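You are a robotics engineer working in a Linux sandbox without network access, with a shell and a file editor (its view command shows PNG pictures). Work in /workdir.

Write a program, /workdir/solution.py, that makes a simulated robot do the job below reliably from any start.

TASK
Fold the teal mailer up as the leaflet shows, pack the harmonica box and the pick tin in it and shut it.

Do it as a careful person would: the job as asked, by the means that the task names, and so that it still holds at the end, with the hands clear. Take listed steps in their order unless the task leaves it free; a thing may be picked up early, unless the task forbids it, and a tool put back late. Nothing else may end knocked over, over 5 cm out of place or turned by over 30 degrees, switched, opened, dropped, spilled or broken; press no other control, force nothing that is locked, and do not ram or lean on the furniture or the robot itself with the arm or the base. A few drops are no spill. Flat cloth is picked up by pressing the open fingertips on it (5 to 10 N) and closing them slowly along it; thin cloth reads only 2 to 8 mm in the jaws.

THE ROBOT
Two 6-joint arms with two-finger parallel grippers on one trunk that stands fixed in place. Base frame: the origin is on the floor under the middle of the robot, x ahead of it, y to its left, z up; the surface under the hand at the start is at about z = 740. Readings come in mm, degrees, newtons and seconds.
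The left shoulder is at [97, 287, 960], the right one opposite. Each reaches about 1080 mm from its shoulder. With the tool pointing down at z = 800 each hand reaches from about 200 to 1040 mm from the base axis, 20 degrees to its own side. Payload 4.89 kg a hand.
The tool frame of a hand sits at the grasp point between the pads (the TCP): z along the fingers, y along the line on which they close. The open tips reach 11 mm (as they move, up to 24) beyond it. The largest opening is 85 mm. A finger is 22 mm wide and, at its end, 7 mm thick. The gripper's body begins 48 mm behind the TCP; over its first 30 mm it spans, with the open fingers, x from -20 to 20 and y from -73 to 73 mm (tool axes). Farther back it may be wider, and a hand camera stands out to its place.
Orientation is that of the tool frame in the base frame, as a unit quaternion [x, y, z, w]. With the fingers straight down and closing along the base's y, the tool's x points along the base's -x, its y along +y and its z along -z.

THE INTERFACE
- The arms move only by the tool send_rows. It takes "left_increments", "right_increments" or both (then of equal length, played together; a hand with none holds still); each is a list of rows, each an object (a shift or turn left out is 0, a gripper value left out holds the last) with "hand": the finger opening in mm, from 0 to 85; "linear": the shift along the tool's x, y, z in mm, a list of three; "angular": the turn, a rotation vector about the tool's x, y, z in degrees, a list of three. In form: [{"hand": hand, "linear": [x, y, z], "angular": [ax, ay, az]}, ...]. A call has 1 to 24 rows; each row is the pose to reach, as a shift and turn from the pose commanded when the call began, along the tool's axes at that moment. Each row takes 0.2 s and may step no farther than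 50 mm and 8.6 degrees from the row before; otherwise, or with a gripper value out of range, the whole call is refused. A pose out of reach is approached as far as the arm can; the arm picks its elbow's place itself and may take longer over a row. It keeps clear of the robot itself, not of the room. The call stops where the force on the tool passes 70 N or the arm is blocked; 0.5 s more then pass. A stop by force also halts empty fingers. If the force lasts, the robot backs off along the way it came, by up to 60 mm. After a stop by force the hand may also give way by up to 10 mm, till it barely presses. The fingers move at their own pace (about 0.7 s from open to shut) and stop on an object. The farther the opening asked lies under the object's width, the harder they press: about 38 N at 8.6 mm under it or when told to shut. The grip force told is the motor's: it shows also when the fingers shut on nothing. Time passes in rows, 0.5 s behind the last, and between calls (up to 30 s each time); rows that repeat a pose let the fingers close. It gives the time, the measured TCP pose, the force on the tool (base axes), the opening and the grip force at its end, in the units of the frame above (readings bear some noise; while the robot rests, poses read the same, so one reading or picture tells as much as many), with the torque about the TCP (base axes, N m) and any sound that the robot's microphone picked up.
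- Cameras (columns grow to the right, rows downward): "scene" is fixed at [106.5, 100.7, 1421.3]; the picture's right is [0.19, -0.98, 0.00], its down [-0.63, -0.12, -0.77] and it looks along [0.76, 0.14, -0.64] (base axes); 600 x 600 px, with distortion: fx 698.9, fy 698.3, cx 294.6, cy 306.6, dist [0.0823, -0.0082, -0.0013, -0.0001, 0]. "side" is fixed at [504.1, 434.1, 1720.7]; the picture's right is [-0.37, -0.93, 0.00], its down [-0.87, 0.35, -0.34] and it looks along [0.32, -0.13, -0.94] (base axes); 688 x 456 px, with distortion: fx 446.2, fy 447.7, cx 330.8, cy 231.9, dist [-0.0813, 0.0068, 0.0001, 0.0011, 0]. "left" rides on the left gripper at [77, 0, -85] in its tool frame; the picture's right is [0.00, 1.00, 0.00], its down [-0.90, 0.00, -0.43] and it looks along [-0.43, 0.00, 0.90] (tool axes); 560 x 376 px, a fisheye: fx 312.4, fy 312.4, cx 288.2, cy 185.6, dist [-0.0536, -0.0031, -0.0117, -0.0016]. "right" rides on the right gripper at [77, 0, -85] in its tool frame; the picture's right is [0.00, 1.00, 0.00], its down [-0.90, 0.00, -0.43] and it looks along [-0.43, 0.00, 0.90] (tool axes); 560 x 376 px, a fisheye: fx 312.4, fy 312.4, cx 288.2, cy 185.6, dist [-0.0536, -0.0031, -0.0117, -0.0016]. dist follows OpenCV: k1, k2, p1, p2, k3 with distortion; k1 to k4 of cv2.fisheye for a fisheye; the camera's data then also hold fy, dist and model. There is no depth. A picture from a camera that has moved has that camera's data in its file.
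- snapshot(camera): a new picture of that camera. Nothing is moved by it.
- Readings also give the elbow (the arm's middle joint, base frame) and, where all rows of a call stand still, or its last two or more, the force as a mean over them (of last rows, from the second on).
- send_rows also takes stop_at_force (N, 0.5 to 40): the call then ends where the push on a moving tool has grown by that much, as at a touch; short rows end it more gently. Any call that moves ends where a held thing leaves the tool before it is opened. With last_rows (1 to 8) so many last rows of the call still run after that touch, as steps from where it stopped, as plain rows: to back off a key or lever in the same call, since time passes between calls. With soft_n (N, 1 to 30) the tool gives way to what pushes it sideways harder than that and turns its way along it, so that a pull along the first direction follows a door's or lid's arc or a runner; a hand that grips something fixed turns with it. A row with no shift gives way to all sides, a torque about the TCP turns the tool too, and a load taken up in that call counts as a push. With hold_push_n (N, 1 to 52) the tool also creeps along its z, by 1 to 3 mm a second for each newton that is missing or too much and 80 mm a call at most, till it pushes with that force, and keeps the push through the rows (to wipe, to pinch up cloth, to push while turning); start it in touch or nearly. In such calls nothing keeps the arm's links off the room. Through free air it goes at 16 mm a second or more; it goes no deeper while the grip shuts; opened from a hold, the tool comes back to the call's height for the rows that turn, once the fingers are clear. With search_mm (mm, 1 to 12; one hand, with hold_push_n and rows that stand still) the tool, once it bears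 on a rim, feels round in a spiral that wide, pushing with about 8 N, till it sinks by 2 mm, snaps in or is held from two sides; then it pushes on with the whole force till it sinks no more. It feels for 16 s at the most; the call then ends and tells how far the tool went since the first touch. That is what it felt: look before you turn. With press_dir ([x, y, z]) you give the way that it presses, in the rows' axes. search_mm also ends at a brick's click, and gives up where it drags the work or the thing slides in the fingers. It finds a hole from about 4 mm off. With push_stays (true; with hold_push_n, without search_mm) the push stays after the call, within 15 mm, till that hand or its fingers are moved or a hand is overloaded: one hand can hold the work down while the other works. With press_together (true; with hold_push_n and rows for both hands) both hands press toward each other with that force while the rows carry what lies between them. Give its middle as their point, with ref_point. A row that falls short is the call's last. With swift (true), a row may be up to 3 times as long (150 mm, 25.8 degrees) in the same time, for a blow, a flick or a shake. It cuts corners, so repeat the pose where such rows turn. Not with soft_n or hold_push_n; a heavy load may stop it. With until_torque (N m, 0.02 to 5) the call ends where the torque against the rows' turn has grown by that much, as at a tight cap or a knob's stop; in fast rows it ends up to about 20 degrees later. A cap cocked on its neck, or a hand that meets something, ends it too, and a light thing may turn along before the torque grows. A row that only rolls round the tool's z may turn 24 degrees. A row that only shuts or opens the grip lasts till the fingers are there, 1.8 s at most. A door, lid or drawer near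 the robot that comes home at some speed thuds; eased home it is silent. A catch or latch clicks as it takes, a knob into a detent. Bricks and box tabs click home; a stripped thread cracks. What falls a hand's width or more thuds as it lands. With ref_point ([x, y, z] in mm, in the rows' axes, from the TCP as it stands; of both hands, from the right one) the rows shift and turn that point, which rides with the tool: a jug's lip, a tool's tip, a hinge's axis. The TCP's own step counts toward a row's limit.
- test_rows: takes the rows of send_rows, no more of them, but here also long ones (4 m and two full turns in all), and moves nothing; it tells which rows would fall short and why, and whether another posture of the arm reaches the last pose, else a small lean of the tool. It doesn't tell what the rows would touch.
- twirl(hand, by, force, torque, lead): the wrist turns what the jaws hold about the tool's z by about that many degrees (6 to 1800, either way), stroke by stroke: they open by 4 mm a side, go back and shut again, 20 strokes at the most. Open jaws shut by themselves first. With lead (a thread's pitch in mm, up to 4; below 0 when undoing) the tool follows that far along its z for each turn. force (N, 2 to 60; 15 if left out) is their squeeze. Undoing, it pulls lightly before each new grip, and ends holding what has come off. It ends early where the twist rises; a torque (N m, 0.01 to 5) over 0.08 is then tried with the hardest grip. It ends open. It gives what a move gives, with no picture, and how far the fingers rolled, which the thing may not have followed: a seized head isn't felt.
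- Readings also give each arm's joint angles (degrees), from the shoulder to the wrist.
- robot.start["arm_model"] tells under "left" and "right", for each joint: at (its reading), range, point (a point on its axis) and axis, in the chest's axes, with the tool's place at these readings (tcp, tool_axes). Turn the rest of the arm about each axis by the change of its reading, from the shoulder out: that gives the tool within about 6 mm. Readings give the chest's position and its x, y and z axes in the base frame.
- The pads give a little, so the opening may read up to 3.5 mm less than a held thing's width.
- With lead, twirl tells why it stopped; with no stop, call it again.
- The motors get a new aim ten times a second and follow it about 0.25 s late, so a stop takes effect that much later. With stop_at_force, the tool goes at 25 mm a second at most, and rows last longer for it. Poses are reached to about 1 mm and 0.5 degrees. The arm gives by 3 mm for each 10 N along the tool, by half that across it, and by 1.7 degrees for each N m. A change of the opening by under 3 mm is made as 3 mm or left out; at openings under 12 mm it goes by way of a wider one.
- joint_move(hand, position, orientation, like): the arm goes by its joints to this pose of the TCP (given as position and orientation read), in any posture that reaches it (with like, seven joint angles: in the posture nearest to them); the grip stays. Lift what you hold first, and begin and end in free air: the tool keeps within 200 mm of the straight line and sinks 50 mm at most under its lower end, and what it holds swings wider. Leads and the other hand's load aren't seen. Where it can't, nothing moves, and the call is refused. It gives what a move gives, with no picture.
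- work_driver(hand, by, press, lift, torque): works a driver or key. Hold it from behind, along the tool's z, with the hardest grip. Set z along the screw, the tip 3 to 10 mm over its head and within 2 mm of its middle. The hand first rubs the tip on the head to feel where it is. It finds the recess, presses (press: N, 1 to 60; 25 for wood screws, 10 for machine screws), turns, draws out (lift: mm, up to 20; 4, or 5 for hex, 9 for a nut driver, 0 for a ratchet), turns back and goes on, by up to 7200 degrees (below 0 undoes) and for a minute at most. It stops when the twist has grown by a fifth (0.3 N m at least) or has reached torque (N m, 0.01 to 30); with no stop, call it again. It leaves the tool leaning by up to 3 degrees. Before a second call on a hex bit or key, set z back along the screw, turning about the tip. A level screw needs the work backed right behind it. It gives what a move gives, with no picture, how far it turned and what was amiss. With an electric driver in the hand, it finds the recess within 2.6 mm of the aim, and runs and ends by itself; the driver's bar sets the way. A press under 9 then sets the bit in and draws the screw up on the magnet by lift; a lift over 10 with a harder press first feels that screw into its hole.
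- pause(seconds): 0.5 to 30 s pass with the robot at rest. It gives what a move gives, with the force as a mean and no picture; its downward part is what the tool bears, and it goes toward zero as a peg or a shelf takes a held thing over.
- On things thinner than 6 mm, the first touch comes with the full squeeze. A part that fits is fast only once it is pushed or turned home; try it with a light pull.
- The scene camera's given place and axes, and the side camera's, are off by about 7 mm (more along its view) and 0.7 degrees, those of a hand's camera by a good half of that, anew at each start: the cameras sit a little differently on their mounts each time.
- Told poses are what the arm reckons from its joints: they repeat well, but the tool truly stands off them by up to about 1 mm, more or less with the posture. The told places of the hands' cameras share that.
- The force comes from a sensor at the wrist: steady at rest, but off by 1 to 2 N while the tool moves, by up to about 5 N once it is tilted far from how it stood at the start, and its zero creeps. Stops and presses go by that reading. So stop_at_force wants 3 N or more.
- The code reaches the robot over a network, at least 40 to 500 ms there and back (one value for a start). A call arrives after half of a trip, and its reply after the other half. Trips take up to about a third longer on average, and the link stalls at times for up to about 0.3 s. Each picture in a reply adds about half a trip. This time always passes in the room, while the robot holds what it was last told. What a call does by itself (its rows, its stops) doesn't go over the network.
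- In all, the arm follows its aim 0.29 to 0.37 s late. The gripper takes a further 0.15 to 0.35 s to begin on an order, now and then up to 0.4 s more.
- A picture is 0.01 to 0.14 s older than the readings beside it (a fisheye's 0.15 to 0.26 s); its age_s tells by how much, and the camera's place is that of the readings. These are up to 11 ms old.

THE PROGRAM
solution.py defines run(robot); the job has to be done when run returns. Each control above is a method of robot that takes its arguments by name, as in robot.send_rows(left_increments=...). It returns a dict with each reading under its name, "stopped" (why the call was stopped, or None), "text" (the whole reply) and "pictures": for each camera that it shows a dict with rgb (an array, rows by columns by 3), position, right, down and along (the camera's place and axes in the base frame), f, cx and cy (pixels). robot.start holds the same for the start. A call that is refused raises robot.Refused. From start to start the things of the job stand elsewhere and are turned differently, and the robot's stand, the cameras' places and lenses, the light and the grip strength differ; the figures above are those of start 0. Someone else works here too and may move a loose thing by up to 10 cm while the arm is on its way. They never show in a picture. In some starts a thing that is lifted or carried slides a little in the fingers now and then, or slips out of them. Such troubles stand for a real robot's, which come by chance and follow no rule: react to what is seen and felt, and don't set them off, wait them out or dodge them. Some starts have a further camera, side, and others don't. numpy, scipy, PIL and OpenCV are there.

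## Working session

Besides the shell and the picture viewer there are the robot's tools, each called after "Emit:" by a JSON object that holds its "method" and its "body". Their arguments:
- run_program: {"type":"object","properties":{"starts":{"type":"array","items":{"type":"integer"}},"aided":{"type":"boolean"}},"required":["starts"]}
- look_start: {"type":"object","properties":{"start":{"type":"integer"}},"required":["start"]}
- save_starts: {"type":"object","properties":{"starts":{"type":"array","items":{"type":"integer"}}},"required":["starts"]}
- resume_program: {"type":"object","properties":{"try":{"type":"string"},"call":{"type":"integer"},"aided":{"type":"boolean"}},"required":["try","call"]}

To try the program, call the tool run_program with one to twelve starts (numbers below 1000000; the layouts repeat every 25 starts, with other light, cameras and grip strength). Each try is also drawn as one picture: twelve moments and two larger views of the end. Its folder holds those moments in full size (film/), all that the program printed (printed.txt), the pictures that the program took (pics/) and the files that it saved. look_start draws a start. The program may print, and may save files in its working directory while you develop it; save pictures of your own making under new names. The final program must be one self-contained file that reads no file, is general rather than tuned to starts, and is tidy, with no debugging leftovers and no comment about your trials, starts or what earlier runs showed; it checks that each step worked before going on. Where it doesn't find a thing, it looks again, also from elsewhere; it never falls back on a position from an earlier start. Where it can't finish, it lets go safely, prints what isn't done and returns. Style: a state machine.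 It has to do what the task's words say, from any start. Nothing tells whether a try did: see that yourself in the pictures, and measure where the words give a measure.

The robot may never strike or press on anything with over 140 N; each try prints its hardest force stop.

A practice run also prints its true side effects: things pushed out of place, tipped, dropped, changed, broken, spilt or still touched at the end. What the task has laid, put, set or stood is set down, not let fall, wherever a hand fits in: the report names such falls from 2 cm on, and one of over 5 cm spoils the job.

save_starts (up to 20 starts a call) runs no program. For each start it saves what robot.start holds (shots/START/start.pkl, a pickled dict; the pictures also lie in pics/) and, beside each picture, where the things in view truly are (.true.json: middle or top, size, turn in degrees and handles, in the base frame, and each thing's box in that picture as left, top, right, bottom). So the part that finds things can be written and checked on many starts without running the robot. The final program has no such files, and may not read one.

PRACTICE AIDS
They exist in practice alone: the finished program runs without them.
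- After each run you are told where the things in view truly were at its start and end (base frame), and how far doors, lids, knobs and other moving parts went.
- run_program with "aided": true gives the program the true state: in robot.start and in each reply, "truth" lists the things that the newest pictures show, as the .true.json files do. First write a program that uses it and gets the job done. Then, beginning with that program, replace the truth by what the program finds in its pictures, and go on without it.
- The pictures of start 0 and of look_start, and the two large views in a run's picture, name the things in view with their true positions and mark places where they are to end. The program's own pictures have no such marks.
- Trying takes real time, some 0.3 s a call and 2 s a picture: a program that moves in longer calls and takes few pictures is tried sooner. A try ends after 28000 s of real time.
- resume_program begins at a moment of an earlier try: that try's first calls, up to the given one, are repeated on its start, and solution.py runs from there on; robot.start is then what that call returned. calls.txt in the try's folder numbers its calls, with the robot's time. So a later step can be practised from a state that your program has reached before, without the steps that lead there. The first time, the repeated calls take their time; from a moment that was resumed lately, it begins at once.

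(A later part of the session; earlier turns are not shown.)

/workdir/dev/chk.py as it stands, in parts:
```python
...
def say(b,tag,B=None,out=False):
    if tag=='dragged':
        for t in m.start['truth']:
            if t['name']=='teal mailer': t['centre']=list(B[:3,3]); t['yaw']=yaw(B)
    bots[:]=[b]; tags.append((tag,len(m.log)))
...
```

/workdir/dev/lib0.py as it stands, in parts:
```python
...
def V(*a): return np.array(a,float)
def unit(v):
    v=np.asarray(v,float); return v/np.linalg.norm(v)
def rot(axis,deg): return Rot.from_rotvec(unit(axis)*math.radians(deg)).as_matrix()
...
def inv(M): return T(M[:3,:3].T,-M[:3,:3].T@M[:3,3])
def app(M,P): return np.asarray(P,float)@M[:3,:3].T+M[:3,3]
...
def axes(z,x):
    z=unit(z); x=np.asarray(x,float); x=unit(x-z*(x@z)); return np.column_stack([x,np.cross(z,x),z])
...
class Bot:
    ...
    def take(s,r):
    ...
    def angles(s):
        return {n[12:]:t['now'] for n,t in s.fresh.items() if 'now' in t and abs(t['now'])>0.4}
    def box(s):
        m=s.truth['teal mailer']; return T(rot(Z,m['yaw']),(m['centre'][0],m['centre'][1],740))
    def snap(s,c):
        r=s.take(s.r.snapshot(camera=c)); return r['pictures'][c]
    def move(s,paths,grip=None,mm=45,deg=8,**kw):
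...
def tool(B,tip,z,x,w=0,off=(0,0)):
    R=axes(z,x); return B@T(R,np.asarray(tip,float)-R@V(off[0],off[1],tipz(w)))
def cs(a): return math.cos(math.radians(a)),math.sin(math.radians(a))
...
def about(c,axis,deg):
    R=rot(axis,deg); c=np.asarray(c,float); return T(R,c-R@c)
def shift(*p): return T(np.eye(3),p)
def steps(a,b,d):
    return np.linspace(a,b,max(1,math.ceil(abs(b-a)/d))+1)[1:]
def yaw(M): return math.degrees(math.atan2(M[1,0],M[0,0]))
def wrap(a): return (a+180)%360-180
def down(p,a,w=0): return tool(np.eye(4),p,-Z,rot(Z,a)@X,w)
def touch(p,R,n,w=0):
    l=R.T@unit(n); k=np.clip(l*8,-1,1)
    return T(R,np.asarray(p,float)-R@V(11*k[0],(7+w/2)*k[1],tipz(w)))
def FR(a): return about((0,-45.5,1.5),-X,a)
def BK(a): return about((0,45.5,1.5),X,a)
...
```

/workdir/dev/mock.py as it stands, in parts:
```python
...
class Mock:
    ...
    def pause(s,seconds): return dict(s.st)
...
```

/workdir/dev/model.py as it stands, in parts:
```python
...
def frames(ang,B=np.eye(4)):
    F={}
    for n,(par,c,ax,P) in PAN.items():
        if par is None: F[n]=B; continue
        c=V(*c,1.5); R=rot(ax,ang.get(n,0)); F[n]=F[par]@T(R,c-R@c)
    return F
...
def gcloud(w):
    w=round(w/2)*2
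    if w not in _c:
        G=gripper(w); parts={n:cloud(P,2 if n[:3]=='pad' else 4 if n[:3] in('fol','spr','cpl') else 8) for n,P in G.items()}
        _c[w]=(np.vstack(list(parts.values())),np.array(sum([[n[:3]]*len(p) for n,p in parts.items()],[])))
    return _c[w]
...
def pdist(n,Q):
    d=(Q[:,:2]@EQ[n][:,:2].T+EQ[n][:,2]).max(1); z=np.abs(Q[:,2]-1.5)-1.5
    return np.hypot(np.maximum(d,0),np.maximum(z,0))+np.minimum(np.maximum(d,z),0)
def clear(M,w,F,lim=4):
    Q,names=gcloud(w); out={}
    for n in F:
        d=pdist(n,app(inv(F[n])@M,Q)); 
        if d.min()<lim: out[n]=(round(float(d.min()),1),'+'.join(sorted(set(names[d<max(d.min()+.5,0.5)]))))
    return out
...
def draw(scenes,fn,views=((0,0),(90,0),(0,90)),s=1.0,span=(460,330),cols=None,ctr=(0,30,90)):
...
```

```bash
cd /workdir
cat > dev/x8.py <<'E'
NAME={1:'right',-1:'left'}
def hold(B,s,a,out=0):
    x,lean=(38,30) if s<0 else (32,27)
    co,si=cs(lean)
    return B@FR(a)@tool(np.eye(4),(s*x+s*si*out,-80-co*out,1.5),(-s*si,co,0),X,3)
def back(M,d): return M@shift(0,0,-d)
def LID(l): return BK(90)@about((0,106.4,1.5),X,l)
def TUCK(l,t): return LID(l)@about((0,194,1.5),X,t)
LEAN=-25
def lidtool(B,s,x,z,d,w,lean=60):
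    co,si=cs(lean)
    return B@about((0,45.5,62.4),X,LEAN)@tool(np.eye(4),(s*x,45.5-d+w/2,z),(-s*si,0,-co),(s,0,-1),w)
WINGPATH=((110,-10),(109,6),(104,22),(91.5,32),(78.5,35),(65.5,35),(53,31),(46,24))
def wing(b,B,s):
    W=NAME[s]
    b.move({W:[lidtool(B,s,150,125,-28,44),lidtool(B,s,110,108,-28,44)]},{W:44}); say(b,'behind wing',B)
    b.move({W:[lidtool(B,s,x,108,d,44) for x,d in WINGPATH]}); say(b,'wing rolled',B,True)
    b.move({W:[lidtool(B,s,46,108,5,6)]*2},{W:0}); say(b,'wing 0',B,True)
def vgrip(B,l,w,tilt,sb=65):
    e=V(0,-cs(tilt)[0],-cs(tilt)[1])
    return B@tool(np.eye(4),app(LID(l),(0,106.4+sb,0))+e*w/2,np.cross(X,e),-X,w)
def roof(l,t,sb=65,r=35):
    d=app(TUCK(l,t),(0,194+r,0))-app(LID(l),(0,106.4+sb,0))
    return np.linalg.norm(d),math.degrees(math.atan2(-d[2],-d[1]))
def sure(b,paths,grip=None,**kw):
    r=b.move(paths,grip,**kw)
    if r['stopped']: b.move({h:v[-1:] for h,v in paths.items()},grip,**kw)
def place(b,h,name,B,width,a,z,depth,height):
    t=b.truth[name]; c=V(*t['centre'][:2],740+height-depth); g=t['yaw']+a
    goal=yaw(B)+(180 if a==0 else -90); g=goal+(g-goal+90)%180-90
    G=lambda p,a,up:down(p+up*Z,a,width); p=app(B,(0,-8,z+height-depth))
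    b.move({h:[G(c,g,90),G(c,g,0),G(c,g,0)]},{h:min(85,width+24)})
    b.move({h:[G(c,g,0)]*2},{h:width-4}); print('grip',b.last[h+'_opening'],b.last[h+'_finger_force'])
    q=app(B,(0,-50,0)); q[2]=p[2]
    b.move({h:[G(c,g,130),G(q,goal,130),G(p,goal,85),G(p,goal,8),G(p,goal,8)]}); say(b,'over',B)
    b.move({h:[G(p,goal,-1)]*2}); say(b,'set',B,True); b.snap('scene')
    b.move({h:[G(p,goal,-1)]*2},{h:width+5})
    b.move({h:[G(p,goal,70),G(q,goal,150)]}); say(b,'placed',B,True)
    t=b.truth[name]; print(name,app(inv(B),t['centre']),wrap(t['yaw']-yaw(B)),t['tilt'])
def run(robot):
    b=Bot(robot); b.edge=164; B=b.box()
    def tk(l,t,d=0): return B@TUCK(l,t)@tool(np.eye(4),(-30,232+d,1.5),-Y,-X,3)
    b.move({'right':[b.cmd['right']],'left':[tk(1,56,30),tk(1,56),tk(1,56)]},{'left':40})
    b.move({'left':[tk(1,56)]},{'left':0}); say(b,'tuck held',B,True)
    b.move({'left':[tk(-52*k,56+60*k) for k in steps(0,1,.12)]+[tk(-52,116)]}); say(b,'tuck 116',B,True)
    b.move({'left':[tk(-52+27*k,116-54*k) for k in steps(0,1,.2)]}); b.move({'left':[tk(-25,62)]},{'left':40}); b.move({'left':[tk(-25,62,45)]}); say(b,'tuck free',B,True)
    b.move({'left':[lidtool(B,-1,170,220,30,44,40)]}); wing(b,B,-1)
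    b.move({'right':[hold(B,1,90)]},{'right':30})
    b.move({'right':[hold(B,1,90,90),lidtool(B,1,170,190,50,44,45)]},{'right':44}); say(b,'R over',B)
    wing(b,B,1); b.take(robot.pause(seconds=1)); b.snap('scene')
    both=lambda *a:{NAME[s]:[lidtool(B,s,*p) for p in a] for s in (1,-1)}
    sure(b,both((46,108,17,20),(46,108,17,20)),{'left':20,'right':20})
    sure(b,both((52,108,38,44),(52,108,38,44)),{'left':44,'right':44})
    sure(b,both((75,108,38,44),(140,130,38,44))); say(b,'wings free',B,True); B=b.box()
    ha=V(*b.truth['harmonica box']['centre']); r=unit((ha[0]-60,ha[1]-420,0)); a=math.degrees(math.atan2(r[1],r[0]))
    R=rot(Z,a)@rot(Y,-36)@axes(-Z,-X); P=touch(V(ha[0],ha[1],761)+5*r,R,-Z)
    b.move({'left':[lidtool(B,-1,200,220,38,44,30),shift(*(-100*r+120*Z))@P,shift(0,0,40)@P,shift(0,0,8)@P,shift(0,0,-3)@P,shift(0,0,-3)@P],'right':[lidtool(B,1,200,220,38,44,30)]},{'left':0})
    b.move({'left':[shift(*(-170*r-3*Z))@P]*2+[shift(*(-170*r+100*Z))@P]},mm=25); say(b,'dragged2',B)
    place(b,'right','pick tin',B,61,90,3,12,17)
    b.move({'right':[B@down((230,-60,200),-90)]})
    place(b,'left','harmonica box',B,33,0,20,11,21); B=b.box()
    ht=lambda z:B@tool(np.eye(4),(87,0,z),(-.34,0,-.94),X,56)
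    G=lambda *a:vgrip(B,*a)
    b.move({'right':[ht(130),ht(75)],'left':[shift(0,0,90)@G(-10,80,-15),back(G(-36,80,-25),60)]},{'right':56,'left':80}); say(b,'above',B)
    b.move({'right':[ht(66),ht(54.5),ht(54.5)],'left':[G(-36,80,-25)]}); say(b,'held',B,True)
    w,t0=roof(38,62); print(w,t0)
    b.move({'left':[G(l,80,-25+(t0+25)*(l+25)/63) for l in (-25,-15,-5,5,15,25,32,38,38)]}); say(b,'lid 38',B,True)
    for t in (62,82,100,117):
        w,a=roof(38,t); b.move({'left':[G(38,w,a)]*2},{'left':w}); say(b,'v%d %.0f'%(t,w),B,True)
    b.snap('scene')
    sure(b,{'left':[G(l,w,roof(l,117)[1]) for l in (44,50,56,62,62)]}); say(b,'lid 62',B,True); b.snap('scene')
    sure(b,{'left':[G(63,52,20)]*2},{'left':52}); say(b,'loose',B,True)
    sure(b,{'left':[G(l,52,t) for l,t in ((66,10),(72,3),(78,0),(84,0),(90,0),(94,0),(94,0))]}); say(b,'lid 94',B,True)
    sure(b,{'left':[shift(0,0,40)@b.cmd['left']]}); say(b,'off',B,True)
    sure(b,{'left':[shift(0,0,60)@b.cmd['left']],'right':[ht(130)]}); b.take(robot.pause(seconds=4)); say(b,'end',B,True); print(b.angles()); b.snap('left')
E
cd dev; python3 - <<'E'
import json,pickle
E
python3 chk.py x8.py 2 623 190 -82 "B@TUCK(10,60)@tool(np.eye(4),(-30,277,1.5),-Y,-X,3)" "hold(B,1,90)"
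```

```text
grip 57.0 0.0
pick tin [ 94.7 -44.6   8. ] 105.0 0
IK? left [ -17.6   80.2    0.    83.1   76.4 -144.1] -4.188535513337911
IK? left [-13.7  86.4   0.   86.4  90.  175.3] -60.80283540448306
grip 29.0 0.2
IK? left [-13.7  83.6   0.   83.6  90.  175.3] -64.61267218529838
harmonica box [-269.7  459.    10. ] 91.0 0
51.31690495675638 -13.850911164005202
{}
clock 98.4 calls 46
tuck held  hands   48gg table L[149. 155. 160.] R[ 42.  72. 142.] [ 15  27 131 213 109 -77] [ 29  45  87 143  65 -67] 15 0
tuck 116   hands   18gg table L[126. 113.  80.] R[ 42.  72. 142.] [ 12  42 122 226 108 -81] [ 29  45  87 143  65 -67] 2 0
tuck free  hands   29gg table L[136. 132. 119.] R[ 42.  72. 142.] [ 11  14 120 169 101 -75] [ 29  45  87 143  65 -67] 11 0
behind wing hands   90gg table L[ 62.  45. 115.] R[ 42.  72. 142.] [ -22   45   84   87   38 -111] [ 29  45  87 143  65 -67] 11 0
wing rolled hands   92gg table L[ 69.  52. 123.] R[ 42.  72. 142.] [ -17   39   94   96   35 -105] [ 29  45  87 143  65 -67] 3 0
wing 0     hands   97gg table L[ 93.  68. 138.] R[ 42.  72. 142.] [ -17   38   94   95   35 -105] [ 29  45  87 143  65 -67] 0 0
R over     hands  107gg table L[ 93.  68. 138.] R[ 32.  61. 142.] [ -17   38   94   95   35 -105] [ 10  51  53  81  44 -87] 0 16
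behind wing hands  146gg table L[ 93.  68. 138.] R[ 62.  45. 115.] [ -17   38   94   95   35 -105] [ 12  62  55  99  29 -83] 0 7
wing rolled hands   84gg table L[ 93.  68. 138.] R[ 69.  52. 123.] [ -17   38   94   95   35 -105] [ 17  58  64 112  27 -73] 0 5
wing 0     hands   81gg table L[ 93.  68. 138.] R[ 93.  68. 138.] [ -17   38   94   95   35 -105] [ 16  57  64 111  27 -73] 0 0
wings free hands   82gg table L[ 90.  70. 140.] R[ 90.  70. 140.] [ -26   36   92   82   40 -115] [ 10  51  69  98  29 -87] 5 6
dragged2   hands  295gg table L[ 18.  44. 111.] R[130. 129. 160.] [-17  41  89 166  83  -9] [ 12  59  28  64  58 -86] 11 14
over       hands  159Ag table L[121. 147. 219.] R[  4.  36. 124.] [-17  41  89 166  83  -9] [ 38  58  58 116  90  30] 0 10
set        hands  180AA table L[121. 147. 219.] R[  6.  38. 126.] [-17  41  89 166  83  -9] [ 38  58  58 116  90  30] 0 1
placed     hands  159Ag table L[121. 147. 219.] R[  8.  40. 126.] [-17  41  89 166  83  -9] [ 40  45  60 105  90  32] 0 4
over       hands  114gg table L[ 10.  42. 130.] R[167. 199. 160.] [ 10  30 106 136  90 -72] [ 23  24  87 111  90  15] 353 6
set        hands  123Ag table L[ 29.  61. 153.] R[207. 239. 160.] [ 10  31 106 137  90 -72] [ 23  24  87 111  90  15] 1 0
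placed     hands  109gg table L[ 30.  62. 153.] R[207. 239. 160.] [ 11  14 104 118  90 -71] [ 23  24  87 111  90  15] 5 0
above      hands   61gg table L[166. 192. 284.] R[ 71. 102. 160.] [  5  42  60  77  84 -78] [ 26  44  80 130  71 -71] 10 7
held       hands   58gg table L[111. 138. 230.] R[ 51.  82. 160.] [  6  41  70  86  84 -77] [ 26  45  81 132  71 -71] 5 1
lid 38     hands   39gg table L[113. 143. 233.] R[ 51.  82. 160.] [  9  26  95 108  86 -74] [ 26  45  81 132  71 -71] 4 0
v62 51     hands   41gg table L[113. 143. 237.] R[ 51.  82. 160.] [  8  28  93 107  86 -74] [ 26  45  81 132  71 -71] 3 0
v82 46     hands   41gg table L[113. 144. 237.] R[ 51.  82. 160.] [ 10  23 103 125  90 -72] [ 26  45  81 132  71 -71] 9 0
v100 40    hands   40gg table L[105. 135. 230.] R[ 51.  82. 160.] [ 12  21 112 144  94 -71] [ 26  45  81 132  71 -71] 9 0
v117 34    hands   42gg table L[ 97. 125. 216.] R[ 51.  82. 160.] [ 14  21 120 164  99 -70] [ 26  45  81 132  71 -71] 10 0
lid 62     hands   50gg table L[ 63.  77. 132.] R[ 51.  82. 160.] [ 19  35 131 211 110 -71] [ 26  45  81 132  71 -71] 12 0
loose      hands   51gg table L[ 61.  81. 163.] R[ 51.  82. 160.] [ 14  22 122 162  97 -69] [ 26  45  81 132  71 -71] 13 0
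lid 94     hands   30gg table L[ 59.  91. 180.] R[ 51.  82. 160.] [ 11  25 111 136  90 -71] [ 26  45  81 132  71 -71] 10 0
off        hands   39gg table L[ 99. 131. 220.] R[ 51.  82. 160.] [ 11  21 109 130  90 -71] [ 26  45  81 132  71 -71] 6 0
end        hands   35gg table L[129. 161. 250.] R[ 89. 120. 160.] [ 11  16 105 122  90 -71] [ 26  40  78 124  71 -71] 4 4
```

```bash
cd /workdir/dev; sed -i 's/goal=yaw(B)+(180 if a==0 else -90); g=goal+(g-goal+90)%180-90/goal=yaw(B)+(180 if a==0 else -90); g=170+(g-170+90)%180-90/' x8.py; cat > ../tmp/c2.py <<'E'
import sys; sys.path.insert(0,'/workdir/dev')
from model import *
exec(open('/workdir/dev/x8.py').read())
ang=dict(front=90,back=90,fearR=90,fearL=90,bearR=90,bearL=90,outR=90,outL=90,topR=85,topL=85,inR=95,inL=95,wingL=96,wingR=96)
I=np.eye(4); S=[]
def show(l,t,M,w,tag):
    A={**ang,'lid':l,'tuck':t}; print(tag,l,t,round(w),clear(M,w,frames(A),6)); S.append((tag,A,[(M,w)]))
show(-25,62,vgrip(I,-36,80,-25),80,'in')
w,t0=roof(38,62)
for l in (-25,-5,15,25,38): show(l,62,vgrip(I,l,80,-25+(t0+25)*(l+25)/63),80,'sweep')
for l,t in ((38,62),(38,90),(38,117),(50,117),(56,117),(62,117)):
    w,a=roof(l,t); show(l,t,vgrip(I,l,w,a),w,'v tilt %.0f'%a)
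for l,t,a in ((63,106,20),(66,105,10),(72,103,3),(84,95,0),(92,89,0)): show(l,t,vgrip(I,l,52,a),52,'loose')
show(-25,62,down(V(0,-8,30),180,33),36,'harm')
show(-25,62,down(V(0,-8,8),-90,61),66,'tin')
draw(S,'/workdir/tmp/a.png',views=((90,0),),s=1.0,span=(300,300),cols=5,ctr=(0,10,130))
E
python3 ../tmp/c2.py
```

```text
in -25 62 80 {}
sweep -25 62 80 {'lid': (0.0, 'pad'), 'tuck': (0.8, 'pad')}
sweep -5 62 80 {'lid': (-0.0, 'pad')}
sweep 15 62 80 {'lid': (0.0, 'pad')}
sweep 25 62 80 {'lid': (0.0, 'pad')}
sweep 38 62 80 {'lid': (0.0, 'pad')}
v tilt -14 38 62 51 {'lid': (0.3, 'pad'), 'tuck': (0.3, 'pad')}
v tilt 5 38 90 44 {'lid': (0.1, 'pad'), 'tuck': (0.1, 'pad')}
v tilt 24 38 117 34 {'lid': (-0.2, 'pad'), 'tuck': (-0.1, 'pad')}
v tilt 36 50 117 34 {'lid': (-0.2, 'pad'), 'tuck': (-0.1, 'pad')}
v tilt 42 56 117 34 {'lid': (-0.2, 'pad'), 'tuck': (-0.1, 'pad')}
v tilt 48 62 117 34 {'front': (2.7, 'pad'), 'lid': (-0.2, 'pad'), 'tuck': (-0.1, 'pad')}
loose 63 106 52 {'lid': (-0.0, 'pad')}
loose 66 105 52 {'lid': (-0.0, 'pad')}
loose 72 103 52 {'lid': (0.0, 'pad')}
loose 84 95 52 {'lid': (-0.0, 'pad')}
loose 92 89 52 {'lid': (-0.2, 'pad')}
harm -25 62 36 {'front': (4.5, 'fol')}
tin -25 62 66 {}
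```

View /workdir/tmp/a.png

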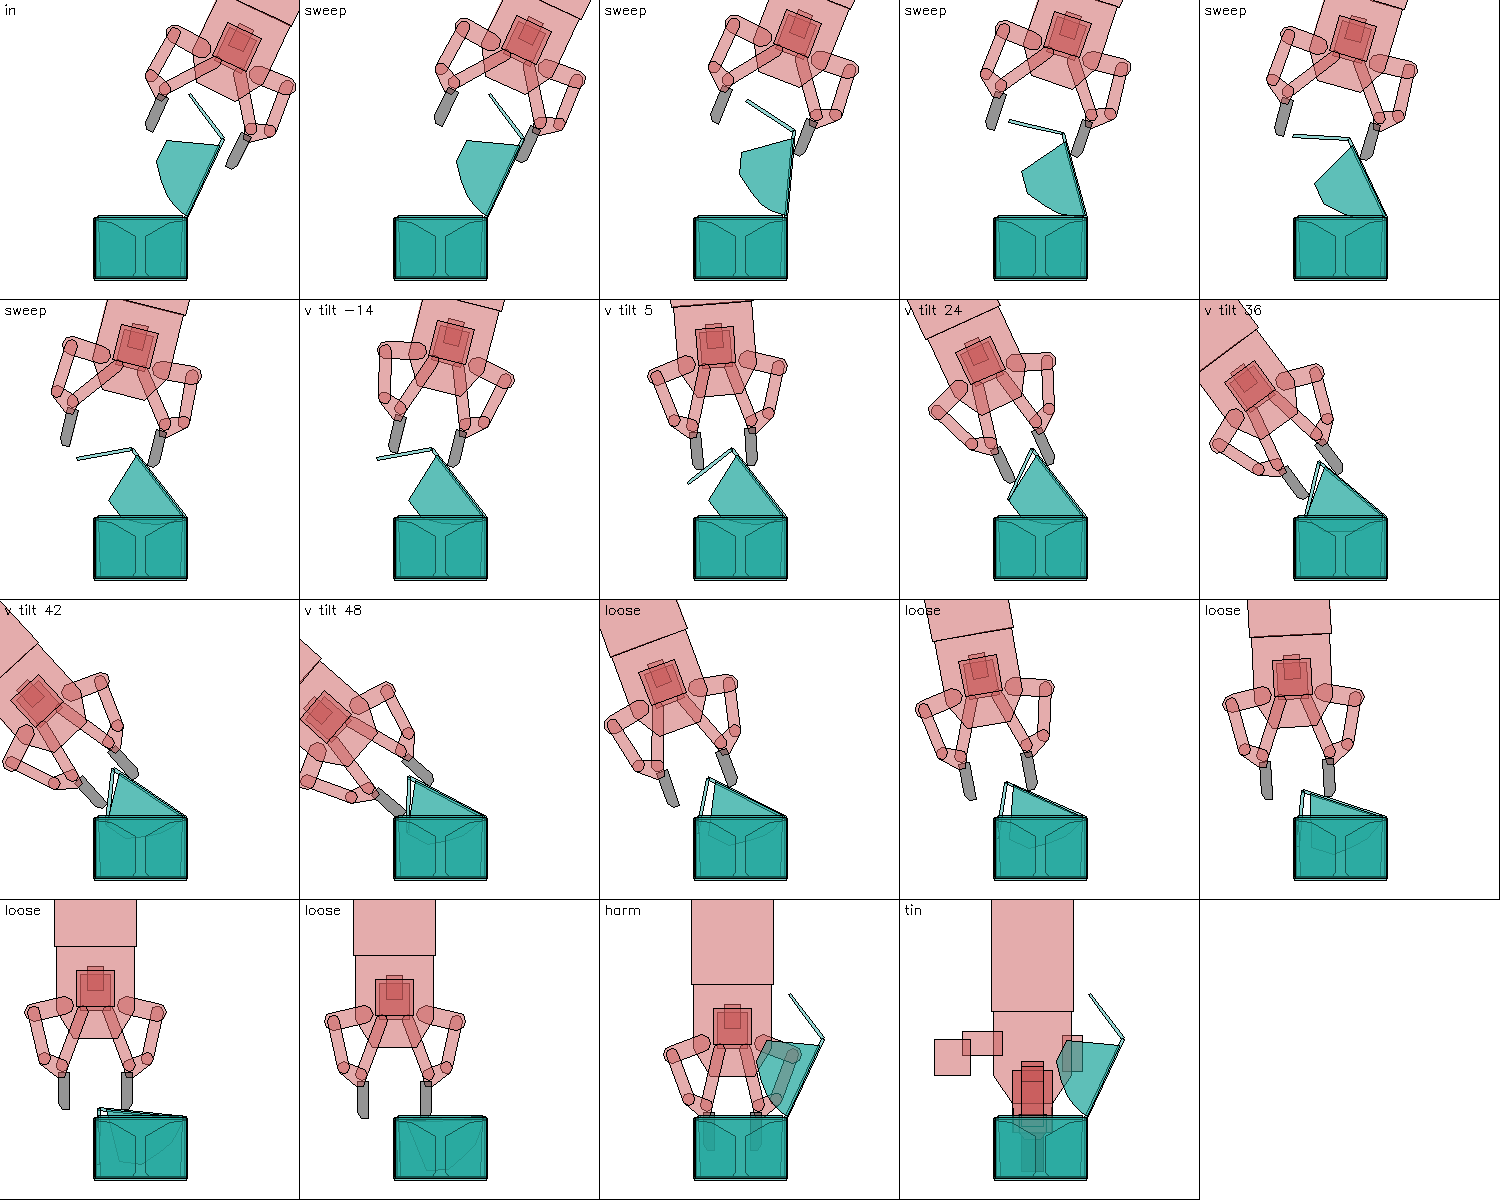

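```bash
cd /workdir/dev; python3 - <<'E'
s=open('x8.py').read()
s=s.replace("""    b.move({h:[G(c,g,130),G(q,goal,130),G(p,goal,85),G(p,goal,8),G(p,goal,8)]}); say(b,'over',B)""",
"""    tilt=lambda up,t:about(p+up*Z,B[:3,0],t)@G(p,goal,up)
    b.move({h:[G(c,g,130),tilt(130,14),tilt(42,14),tilt(18,3),G(p,goal,8),G(p,goal,8)]}); say(b,'over',B)""")
s=s.replace("b.move({h:[G(p,goal,70),G(q,goal,150)]})","b.move({h:[G(p,goal,16),tilt(42,14),tilt(150,14)]})")
s=s.replace("sb=65","sb=60").replace("r=35","r=33")
open('x8.py','w').write(s)
E
python3 chk.py x8.py 2 623 190 -82 "B@TUCK(10,60)@tool(np.eye(4),(-30,277,1.5),-Y,-X,3)" "hold(B,1,90)" | cut -c1-150 | tail -22
```

```text
wing rolled hands   84gg table L[ 93.  68. 138.] R[ 69.  52. 123.] [ -17   38   94   95   35 -105] [ 17  58  64 112  27 -73] 0 5
wing 0     hands   81gg table L[ 93.  68. 138.] R[ 93.  68. 138.] [ -17   38   94   95   35 -105] [ 16  57  64 111  27 -73] 0 0
wings free hands   82gg table L[ 90.  70. 140.] R[ 90.  70. 140.] [ -26   36   92   82   40 -115] [ 10  51  69  98  29 -87] 5 6
dragged2   hands  295gg table L[ 18.  44. 111.] R[130. 129. 160.] [-17  41  89 166  83  -9] [ 12  59  28  64  58 -86] 11 14
over       hands  164Ag table L[121. 147. 219.] R[  4.  36. 124.] [-17  41  89 166  83  -9] [ 38  58  58 116  90  30] 0 10
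set        hands  180AA table L[121. 147. 219.] R[  6.  38. 126.] [-17  41  89 166  83  -9] [ 38  58  58 116  90  30] 0 1
placed     hands  156Ag table L[121. 147. 219.] R[  8.  40. 126.] [-17  41  89 166  83  -9] [ 41  44  65 122  98  32] 0 9
over       hands  116gg table L[ 10.  42. 130.] R[165. 197. 160.] [ 10  30 106 136  90 -72] [ 23  24  87 111  90  15] 43 5
set        hands  123Ag table L[ 29.  61. 153.] R[207. 239. 160.] [ 10  31 106 137  90 -72] [ 23  24  87 111  90  15] 1 0
placed     hands  109gg table L[ 30.  62. 153.] R[207. 239. 160.] [ 12  14 109 137  95 -71] [ 23  24  87 111  90  15] 9 0
above      hands   59gg table L[161. 188. 280.] R[ 71. 102. 160.] [  5  42  61  78  84 -78] [ 26  44  80 130  71 -71] 9 7
held       hands   57gg table L[107. 134. 226.] R[ 51.  82. 160.] [  6  41  71  87  84 -77] [ 26  45  81 132  71 -71] 5 1
lid 38     hands   38gg table L[108. 137. 229.] R[ 51.  82. 160.] [  8  29  91 103  85 -75] [ 26  45  81 132  71 -71] 3 0
v62 54     hands   41gg table L[108. 137. 232.] R[ 51.  82. 160.] [  8  30  89 101  85 -75] [ 26  45  81 132  71 -71] 3 0
v82 48     hands   40gg table L[109. 139. 233.] R[ 51.  82. 160.] [  9  25  98 117  88 -73] [ 26  45  81 132  71 -71] 8 0
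v100 41    hands   39gg table L[108. 139. 232.] R[ 51.  82. 160.] [ 10  23 106 132  91 -72] [ 26  45  81 132  71 -71] 8 0
v117 35    hands   39gg table L[100. 130. 225.] R[ 51.  82. 160.] [ 12  21 113 148  95 -71] [ 26  45  81 132  71 -71] 8 0
lid 62     hands   40gg table L[ 66.  88. 169.] R[ 51.  82. 160.] [ 17  29 128 193 105 -70] [ 26  45  81 132  71 -71] 12 0
loose      hands   47gg table L[ 65.  90. 179.] R[ 51.  82. 160.] [ 14  22 121 162  97 -69] [ 26  45  81 132  71 -71] 10 0
lid 94     hands   29gg table L[ 60.  92. 181.] R[ 51.  82. 160.] [ 11  26 110 136  90 -71] [ 26  45  81 132  71 -71] 10 0
off        hands   38gg table L[100. 132. 221.] R[ 51.  82. 160.] [ 11  22 108 130  90 -71] [ 26  45  81 132  71 -71] 6 0
end        hands   33gg table L[130. 162. 251.] R[ 89. 120. 160.] [ 11  17 105 121  90 -71] [ 26  40  78 124  71 -71] 4 4
```

Emit:
{"method": "resume_program", "body": {"try": "016_start2", "call": 82, "aided": true}}

```text
start 2: the program ran to its end; ended at 245 s after 55 calls; force stops 1, the hardest at 81 N; side effects: none; picture: runs/020_start2/film.png
truly, at the start (base frame, mm): teal mailer middle [767.0, 331.0, 741.0], turned -128.0 degrees; harmonica box middle [1040.0, 521.0, 750.0], turned 9.0 degrees; teal mailer inside top [770.0, 329.0, 743.0], turned -128.0 degrees; pick tin middle [592.0, 90.0, 748.0], turned 23.0 degrees; yellow patch plug middle [654.0, -68.0, 747.0], turned -43.0 degrees; yellow patch plug middle [682.0, -96.0, 747.0], turned -43.0 degrees; yellow patch lead middle [581.0, -169.0, 743.0]; blue patch plug middle [710.0, -124.0, 747.0], turned -43.0 degrees; teal mailer right inner wall middle [655.0, 189.0, 741.0], turned to -0.0 degrees (shut 90.0, open 0.0); blue patch plug middle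 [739.0, -152.0, 747.0], turned -43.0 degrees; blue patch lead middle [637.0, -225.0, 743.0]; teal mailer right wall top middle [676.0, 215.0, 741.0], turned to -0.0 degrees (shut 90.0, open 0.0); purple patch plug middle [767.0, -181.0, 747.0], turned -43.0 degrees; teal mailer right outer wall middle [697.0, 242.0, 741.0], turned to -0.0 degrees (shut 90.0, open 0.0); teal mailer right front ear middle [647.0, 299.0, 741.0], turned to -0.0 degrees (shut 90.0, open 0.0); teal mailer right back ear middle [764.0, 207.0, 741.0], turned to 0.0 degrees (shut 90.0, open 0.0)
truly, at the end (base frame, mm): teal mailer middle [531.0, 172.0, 742.0], turned -75.0 degrees; harmonica box middle [642.0, 200.0, 750.0], turned -73.0 degrees; pick tin middle [539.0, 177.0, 752.0], turned 101.0 degrees; teal mailer right lid wing middle [569.0, 85.0, 834.0], turned to -0.4 degrees (shut 90.0, open 0.0); teal mailer tuck flap middle [492.0, 162.0, 855.0], turned to 69.8 degrees (shut 90.0, open 0.0); teal mailer right wall top middle [551.0, 94.0, 802.0], turned to 94.9 degrees (shut 90.0, open 0.0); teal mailer lid middle [545.0, 176.0, 834.0], turned to 43.1 degrees (shut 90.0, open 0.0); teal mailer right outer wall middle [552.0, 91.0, 772.0], turned to 89.6 degrees (shut 90.0, open 0.0); teal mailer left lid wing middle [523.0, 267.0, 835.0], turned to -3.7 degrees (shut 90.0, open 0.0); teal mailer left wall top middle [511.0, 250.0, 802.0], turned to 94.7 degrees (shut 90.0, open 0.0); teal mailer front wall middle [487.0, 161.0, 772.0], turned to 90.8 degrees (shut 90.0, open 0.0); teal mailer back wall middle [575.0, 183.0, 772.0], turned to 90.5 degrees (shut 90.0, open 0.0); teal mailer left inner wall middle [512.0, 246.0, 772.0], turned to 84.6 degrees (shut 90.0, open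 0.0); teal mailer left outer wall middle [510.0, 253.0, 772.0], turned to 89.6 degrees (shut 90.0, open 0.0); yellow patch plug middle [653.0, -65.0, 747.0], turned -46.0 degrees; yellow patch plug middle [682.0, -96.0, 747.0], turned -45.0 degrees
truly, parts that move: teal mailer right inner wall turns from 90 (shut) to 0 (open) degrees: -0 at the start, -0 to 98.2 on the way, 84.5 at the end; teal mailer right wall top turns from 90 (shut) to 0 (open) degrees: -0 at the start, -0 to 95.1 on the way, 94.9 at the end; teal mailer right outer wall turns from 90 (shut) to 0 (open) degrees: -0 at the start, -0 to 89.7 on the way, 89.6 at the end; teal mailer right front ear turns from 90 (shut) to 0 (open) degrees: -0 at the start, -0 to -0 on the way, -0 at the end; teal mailer right back ear turns from 90 (shut) to 0 (open) degrees: 0 at the start, 0 to 0 on the way, 0 at the end; teal mailer front wall turns from 90 (shut) to 0 (open) degrees: 90.5 at the start, 88.4 to 91.3 on the way, 90.8 at the end; teal mailer tuck flap turns from 90 (shut) to 0 (open) degrees: 55.6 at the start, 1.1 to 128.1 on the way, 69.8 at the end; teal mailer back wall turns from 90 (shut) to 0 (open) degrees: 91 at the start, 79.2 to 91.3 on the way, 90.5 at the end
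et t=197 box[ 0.4  3.  16. ] y0.0 t19 FL[-1.4 -1.7 -0.1] FR[ 3.1 -2.3 41.1] w0.0/60.7 bw=80 l=38 tf=87
stopped: stopped in row 5 (right hand): the held thing left the tool; the comma []
placed t=200 box[ 1.9 -8.3  5. ] y1.0 t5 FL[-1.6 -1.5  0. ] FR[ 0.  -0.5  0. ] w0.0/65.5 llw=27 l=9 rlw=1 tf=49
pick tin [-1.7 16.4 13. ] -179.0 5
grip 32.9 8.8
stopped: stopped in row 2 (left hand): the force on the tool passed its limit a []
set t=212 box[ 10.5 -32.8   1. ] y3.0 t0 FL[-1.6  1.8  4.9] FR[-0.5 -0.2  0.5] w32.9/65.5 llw=-24 l=88 rlw=-24 tf=20
stopped: stopped in row 6 (left hand): the held thing left the tool; the comman []
placed t=216 box[ 10.9 -44.9   2. ] y2.0 t0 FL[-0.9 -0.9 -0.5] FR[-0.6 -0.3  0. ] w38.4/65.5 llw=-4 l=51 rlw=-10 tf=23
harmonica box [ 0.6 47.4 10. ] 9.0 0
held t=221 box[-6.6 -2.9 14. ] y-5.0 t8 FL[ 0.2  1.  -1.5] FR[ 2.3  5.7 13. ] w79.7/63.1 llw=-4 l=52 rlw=6 tf=23
53.56170879574323 -18.023563255373507
lid 38 t=223 box[-6.8 -3.9 13. ] y-5.0 t8 FL[-0.1  0.8 -0.3] FR[ 1.   4.8 13. ] w79.9/62.9 llw=-4 l=51 rlw=7 tf=30
v62 54 t=224 box[-7.8 -3.7 13. ] y-5.0 t8 FL[-0.9 -2.1  1. ] FR[ 0.   4.3 13.3] w54.5/63.1 llw=-4 l=51 rlw=6 tf=45
v82 48 t=226 box[-7.8 -3.7 13. ] y-5.0 t8 FL[-3.3 -3.5  5.1] FR[-0.1  3.9 12. ] w48.7/64.1 llw=-4 l=52 rlw=6 tf=78
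v100 41 t=227 box[-7.6 -2.7 13. ] y-6.0 t8 FL[-2.5 -5.6  8.6] FR[-0.1  3.9 12.3] w43.7/64.1 llw=-4 l=53 rlw=6 tf=105
v117 35 t=228 box[-8.9  1.6 15. ] y-9.0 t9 FL[-1.7 -5.7  2.9] FR[ 1.   4.3 13.2] w35.5/63.6 llw=-4 l=54 rlw=5 tf=124
lid 62 t=230 box[-1.7 -9.8  4. ] y-2.0 t2 FL[-3.7 -1.1  8.9] FR[-5.8  3.6 14.2] w37.2/64.3 llw=-4 l=53 rlw=6 tf=128
loose t=232 box[  2.7 -13.7   2. ] y-1.0 t0 FL[-1.2  1.   3.6] FR[-4.2  4.2 14. ] w52.8/65.5 llw=-4 l=51 rlw=7 tf=104
lid 94 t=235 box[  3.1 -22.9   1. ] y1.0 t0 FL[ 1.2 13.8 16.3] FR[-1.  -8.5  3.2] w73.2/78.0 llw=-4 l=58 rlw=-6 tf=101
stopped: stopped in row 1 (left hand): the held thing left the tool; the comman []
off t=238 box[  0.9 -23.5   2. ] y3.0 t1 FL[ 0.5  0.  -0.7] FR[ 2.  -1.2  7.8] w52.3/62.9 llw=-4 l=50 rlw=8 tf=83
stopped: stopped in row 2 (right hand): the held thing left the tool; the comma []
end t=244 box[  1.3 -21.5   2. ] y5.0 t0 FL[ 0.3  0.2 -1.1] FR[-0.6  1.   0.4] w52.3/55.7 llw=-4 l=43 tf=70
{'tuck flap': 69.8, 'right wall top': 94.9, 'lid': 43.1, 'right outer wall': 89.6, 'right inner wall': 84.5, 'left lid wing': -3.7, 'left wall top': 94.7, 'front wall': 90.8, 'back wall': 90.5, 'left inner wall': 84.6, 'left front ear': 89.4}
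```

```bash
cd /workdir; head -16 runs/020_start2/log.txt
```

```text
tuck held t=145 box[-0.  0.  5.] y0.0 t2 FL[ 0.4 -3.   0.6] FR[-1.7  0.5 -0.7] w3.6/3.1 llw=1 l=2 tf=55
tuck 116 t=147 box[-2.1 -0.7  5. ] y0.0 t2 FL[ 4.2 -0.6  8.2] FR[-3.6  0.5  0.2] w3.6/2.9 llw=1 l=-46 tf=114
tuck free t=152 box[-1.1 -0.9  5. ] y0.0 t2 FL[-0.5 -1.4  0. ] FR[-0.7  1.3 -0.2] w40.1/2.9 l=-21 tf=60
behind wing t=156 box[-0.1 -1.   5. ] y0.0 t2 FL[ 1.  -1.1 -0.1] FR[-0.8  1.5 -0.7] w43.9/2.9 llw=1 l=-21
wing rolled t=159 box[-5.2 -1.3 10. ] y2.0 t4 FL[ 1.1  2.3 -0.5] FR[-0.1 -1.9  0.3] w54.7/3.6 llw=28 l=10
wing 0 t=161 box[-3.1 -0.6  8. ] y0.0 t3 FL[ 0.8 -1.2 -0.5] FR[-0.4  1.3 -0.2] w0.0/2.9 llw=28 tf=58
R over t=164 box[-2.1 -0.7  1. ] y0.0 t0 FL[ 1.4 -1.1 -0.3] FR[-1.   1.8  0.3] w0.0/43.9 llw=28 tf=58
behind wing t=166 box[-2.1 -0.7  1. ] y0.0 t0 FL[ 0.6 -0.4 -1. ] FR[0.1 1.8 0.3] w0.0/43.9 llw=28 tf=58
wing rolled t=168 box[ -4.9 -13.4   1. ] y-7.0 t0 FL[ 1.2 -1.5 -0.3] FR[0.1 1.9 0.8] w0.0/43.9 llw=28 rlw=1 tf=58
wing 0 t=170 box[ -4.9 -13.4   1. ] y-7.0 t0 FL[ 1.2 -1.2 -0.4] FR[-0.5  1.9  0.9] w0.0/0.0 llw=28 rlw=1 tf=58
wings free t=176 box[ -7.9 -27.2   1. ] y0.0 t0 FL[ 1.2 -0.7 -0.2] FR[-0.8  2.1  0.5] w43.9/43.9 llw=28 rlw=1 tf=58
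dragged2 t=184 box[0. 0. 1.] y0.0 t0 FL[ 0.1 -1.4 -0.1] FR[-0.9  1.8  0.2] w0.0/43.9 rlw=1 tf=58
over t=196 box[ 0.4  3.  16. ] y0.0 t19 FL[-1.2 -1.6  0.2] FR[ 0.6  2.6 28.9] w0.0/60.7 l=36 tf=86
set t=197 box[ 0.4  3.  16. ] y0.0 t19 FL[-1.4 -1.7 -0.1] FR[ 3.1 -2.3 41.1] w0.0/60.7 bw=80 l=38 tf=87
placed t=200 box[ 1.9 -8.3  5. ] y1.0 t5 FL[-1.6 -1.5  0. ] FR[ 0.  -0.5  0. ] w0.0/65.5 llw=27 l=9 rlw=1 tf=49
over t=211 box[ 10.3 -34.8   1. ] y3.0 t0 FL[-3.  -9.8 58.8] FR[-0.7  0.1  0.3] w34.3/65.5 llw=-25 l=88 tf=1
```

View /workdir/runs/020_start2/film.png

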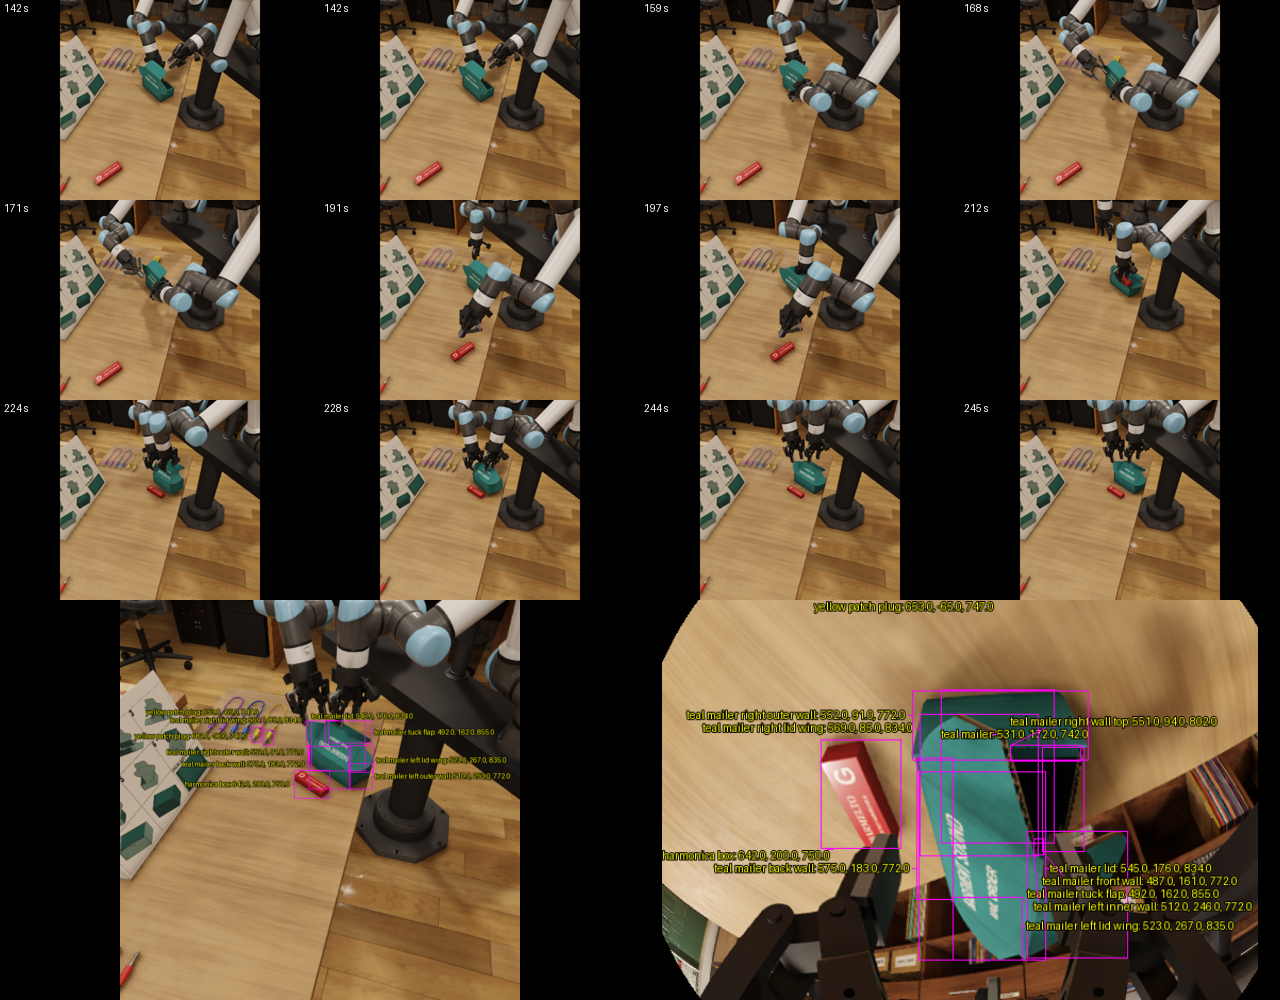

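```bash
cd /workdir/dev; python3 - <<'E'
s=open('x8.py').read()
a=s.index("WINGPATH="); c=s.index("def vgrip")
s=s[:a]+'''WINGPATH=((118,-10),(119,-2),(117,10),(109,23),(98,32),(86,37),(75,38),(64,36),(54,30),(47,23))
ZW=91
def wing(b,B,s):
    W=NAME[s]
    b.move({W:[lidtool(B,s,160,115,-28,44),lidtool(B,s,118,ZW,-28,44)]},{W:44}); say(b,'behind wing',B)
    for k in (WINGPATH[:4],WINGPATH[4:6],WINGPATH[6:]):
        b.move({W:[lidtool(B,s,x,ZW,d,44) for x,d in k]}); say(b,'wing rolling',B,True)
    assert b.truth['teal mailer %s lid wing'%W]['now']>120
    b.move({W:[lidtool(B,s,47,ZW,5,6)]*2},{W:0}); say(b,'wing 0',B,True)
'''+s[c:]
s=s.replace("(46,108,17,20)","(47,ZW,17,20)").replace("(52,108,38,44)","(52,ZW+4,38,44)").replace("(75,108,38,44),(140,130,38,44)","(78,ZW+8,38,44),(140,125,38,44)")
s=s.replace("tk(-52*k,56+60*k)","tk(-60*k,56+62*k)").replace("tk(-52,116)","tk(-60,118)").replace("tk(-52+27*k,116-54*k)","tk(-60+35*k,118-56*k)")
s=s.replace("""    b.move({h:[G(p,goal,-1)]*2}); say""","""    assert b.last[h+'_force'][2]<6
    b.move({h:[G(p,goal,-1)]*2}); say""")
open('x8.py','w').write(s)
E
python3 chk.py x8.py 2 623 190 -82 "B@TUCK(10,60)@tool(np.eye(4),(-30,277,1.5),-Y,-X,3)" "hold(B,1,90)" 2>&1| cut -c1-150 | tail -3
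cat > ../tmp/c2.py <<'E'
import sys; sys.path.insert(0,'/workdir/dev')
from model import *
exec(open('/workdir/dev/x8.py').read())
ang=dict(front=90,back=90,fearR=90,fearL=90,bearR=90,bearL=90,outR=90,outL=90,topR=85,topL=85,inR=95,inL=95,lid=-25,tuck=62)
I=np.eye(4)
for x,d in ((118,-28),)+WINGPATH:
    M=lidtool(I,1,x,ZW,d,44)
    for a in range(170,-20,-1):
        c=clear(M,44,frames({**ang,'wingR':a}),0.2)
        if 'wingR' in c: break
    Q=app(inv(frames({**ang,'wingR':a})['wingR'])@M,gcloud(44)[0]); p=Q[pdist('wingR',Q).argmin()]
    print(x,d,a,'r,s',p[:2]-(71.4,106.4),clear(M,44,frames({**ang,'wingR':a}),8))
print(clear(lidtool(I,1,47,ZW,5,6),6,frames({**ang,'wingR':172}),8))
E
python3 ../tmp/c2.py
```

```text
  File "<string>", line 210, in run
  File "<string>", line 178, in wing
KeyError: 'teal mailer left lid wing'
118 -28 -19 r,s [49.9 38.5] {'wingR': (-0.0, 'pad')}
118 -10 3 r,s [47.8 38.5] {'wingR': (0.0, 'pad')}
119 -2 12 r,s [49.6 38.5] {'wingR': (-0.2, 'pad')}
117 10 25 r,s [49.2 38.4] {'wingR': (-0.5, 'pad')}
109 23 45 r,s [43.9 38.1] {'wingR': (-0.0, 'pad')}
98 32 63 r,s [44.3 38.1] {'wingR': (-0.4, 'pad')}
86 37 80 r,s [44.9 38.1] {'wingR': (-0.2, 'pad')}
75 38 95 r,s [38.  38.1] {'lid': (4.5, 'pad'), 'wingR': (-0.1, 'pad')}
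64 36 112 r,s [38.2 38.1] {'lid': (6.5, 'pad'), 'wingR': (0.0, 'pad')}
54 30 129 r,s [37.7 38.1] {'wingR': (-0.4, 'pad')}
47 23 145 r,s [37.7 38.1] {'wingR': (0.2, 'pad')}
{'lid': (-0.5, 'pad'), 'wingR': (-0.7, 'pad')}
```

```bash
cd /workdir/dev; sed -i "s/assert b.truth\['teal mailer %s lid wing'%W\]\['now'\]>120/assert b.truth.get('teal mailer %s lid wing'%W,{'now':999})['now']>120/; s/((118,-10),(119,-2),(117,10)/((116,-10),(117,-2),(115,10)/; s/lidtool(B,s,118,ZW,-28,44)/lidtool(B,s,116,ZW,-28,44)/" x8.py
python3 chk.py x8.py 2 623 190 -82 "B@TUCK(10,60)@tool(np.eye(4),(-30,277,1.5),-Y,-X,3)" "hold(B,1,90)" 2>&1| cut -c1-150 | sed -n 7,22p
```

```text
harmonica box [-269.7  459.    10. ] 91.0 0
53.56170879574323 -18.023563255373507
{}
clock 99.09999999999998 calls 49
tuck held  hands   48gg table L[149. 155. 160.] R[ 42.  72. 142.] [ 15  27 131 213 109 -77] [ 29  45  87 143  65 -67] 15 0
tuck 116   hands   26gg table L[120. 117. 104.] R[ 42.  72. 142.] [ 11  39 121 216 106 -80] [ 29  45  87 143  65 -67] 2 0
tuck free  hands   35gg table L[132. 136. 138.] R[ 42.  72. 142.] [ 11  14 120 169 101 -75] [ 29  45  87 143  65 -67] 9 0
behind wing hands   90gg table L[ 46.  29. 100.] R[ 42.  72. 142.] [ -23   46   86   89   38 -112] [ 29  45  87 143  65 -67] 11 0
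wing rolling hands  146gg table L[ 54.  38. 107.] R[ 42.  72. 142.] [ -23   39   95   91   39 -112] [ 29  45  87 143  65 -67] 3 0
wing rolling hands  123gg table L[ 72.  57. 125.] R[ 42.  72. 142.] [ -21   37   97   93   37 -110] [ 29  45  87 143  65 -67] 2 0
wing rolling hands   87gg table L[ 68.  51. 121.] R[ 42.  72. 142.] [ -17   39   96   98   35 -105] [ 29  45  87 143  65 -67] 1 0
wing 0     hands   93gg table L[ 78.  52. 123.] R[ 42.  72. 142.] [ -18   39   96   97   35 -105] [ 29  45  87 143  65 -67] 0 0
R over     hands  101gg table L[ 78.  52. 123.] R[ 32.  61. 142.] [ -18   39   96   97   35 -105] [ 10  51  53  81  44 -87] 0 16
behind wing hands  153gg table L[ 78.  52. 123.] R[ 46.  29. 100.] [ -18   39   96   97   35 -105] [ 11  62  58 101  29 -84] 0 5
wing rolling hands  147gg table L[ 78.  52. 123.] R[ 54.  37. 107.] [ -18   39   96   97   35 -105] [ 12  55  69 106  29 -82] 0 5
wing rolling hands  123gg table L[ 78.  52. 123.] R[ 72.  55. 125.] [ -18   39   96   97   35 -105] [ 14  54  71 111  28 -79] 0 2
```

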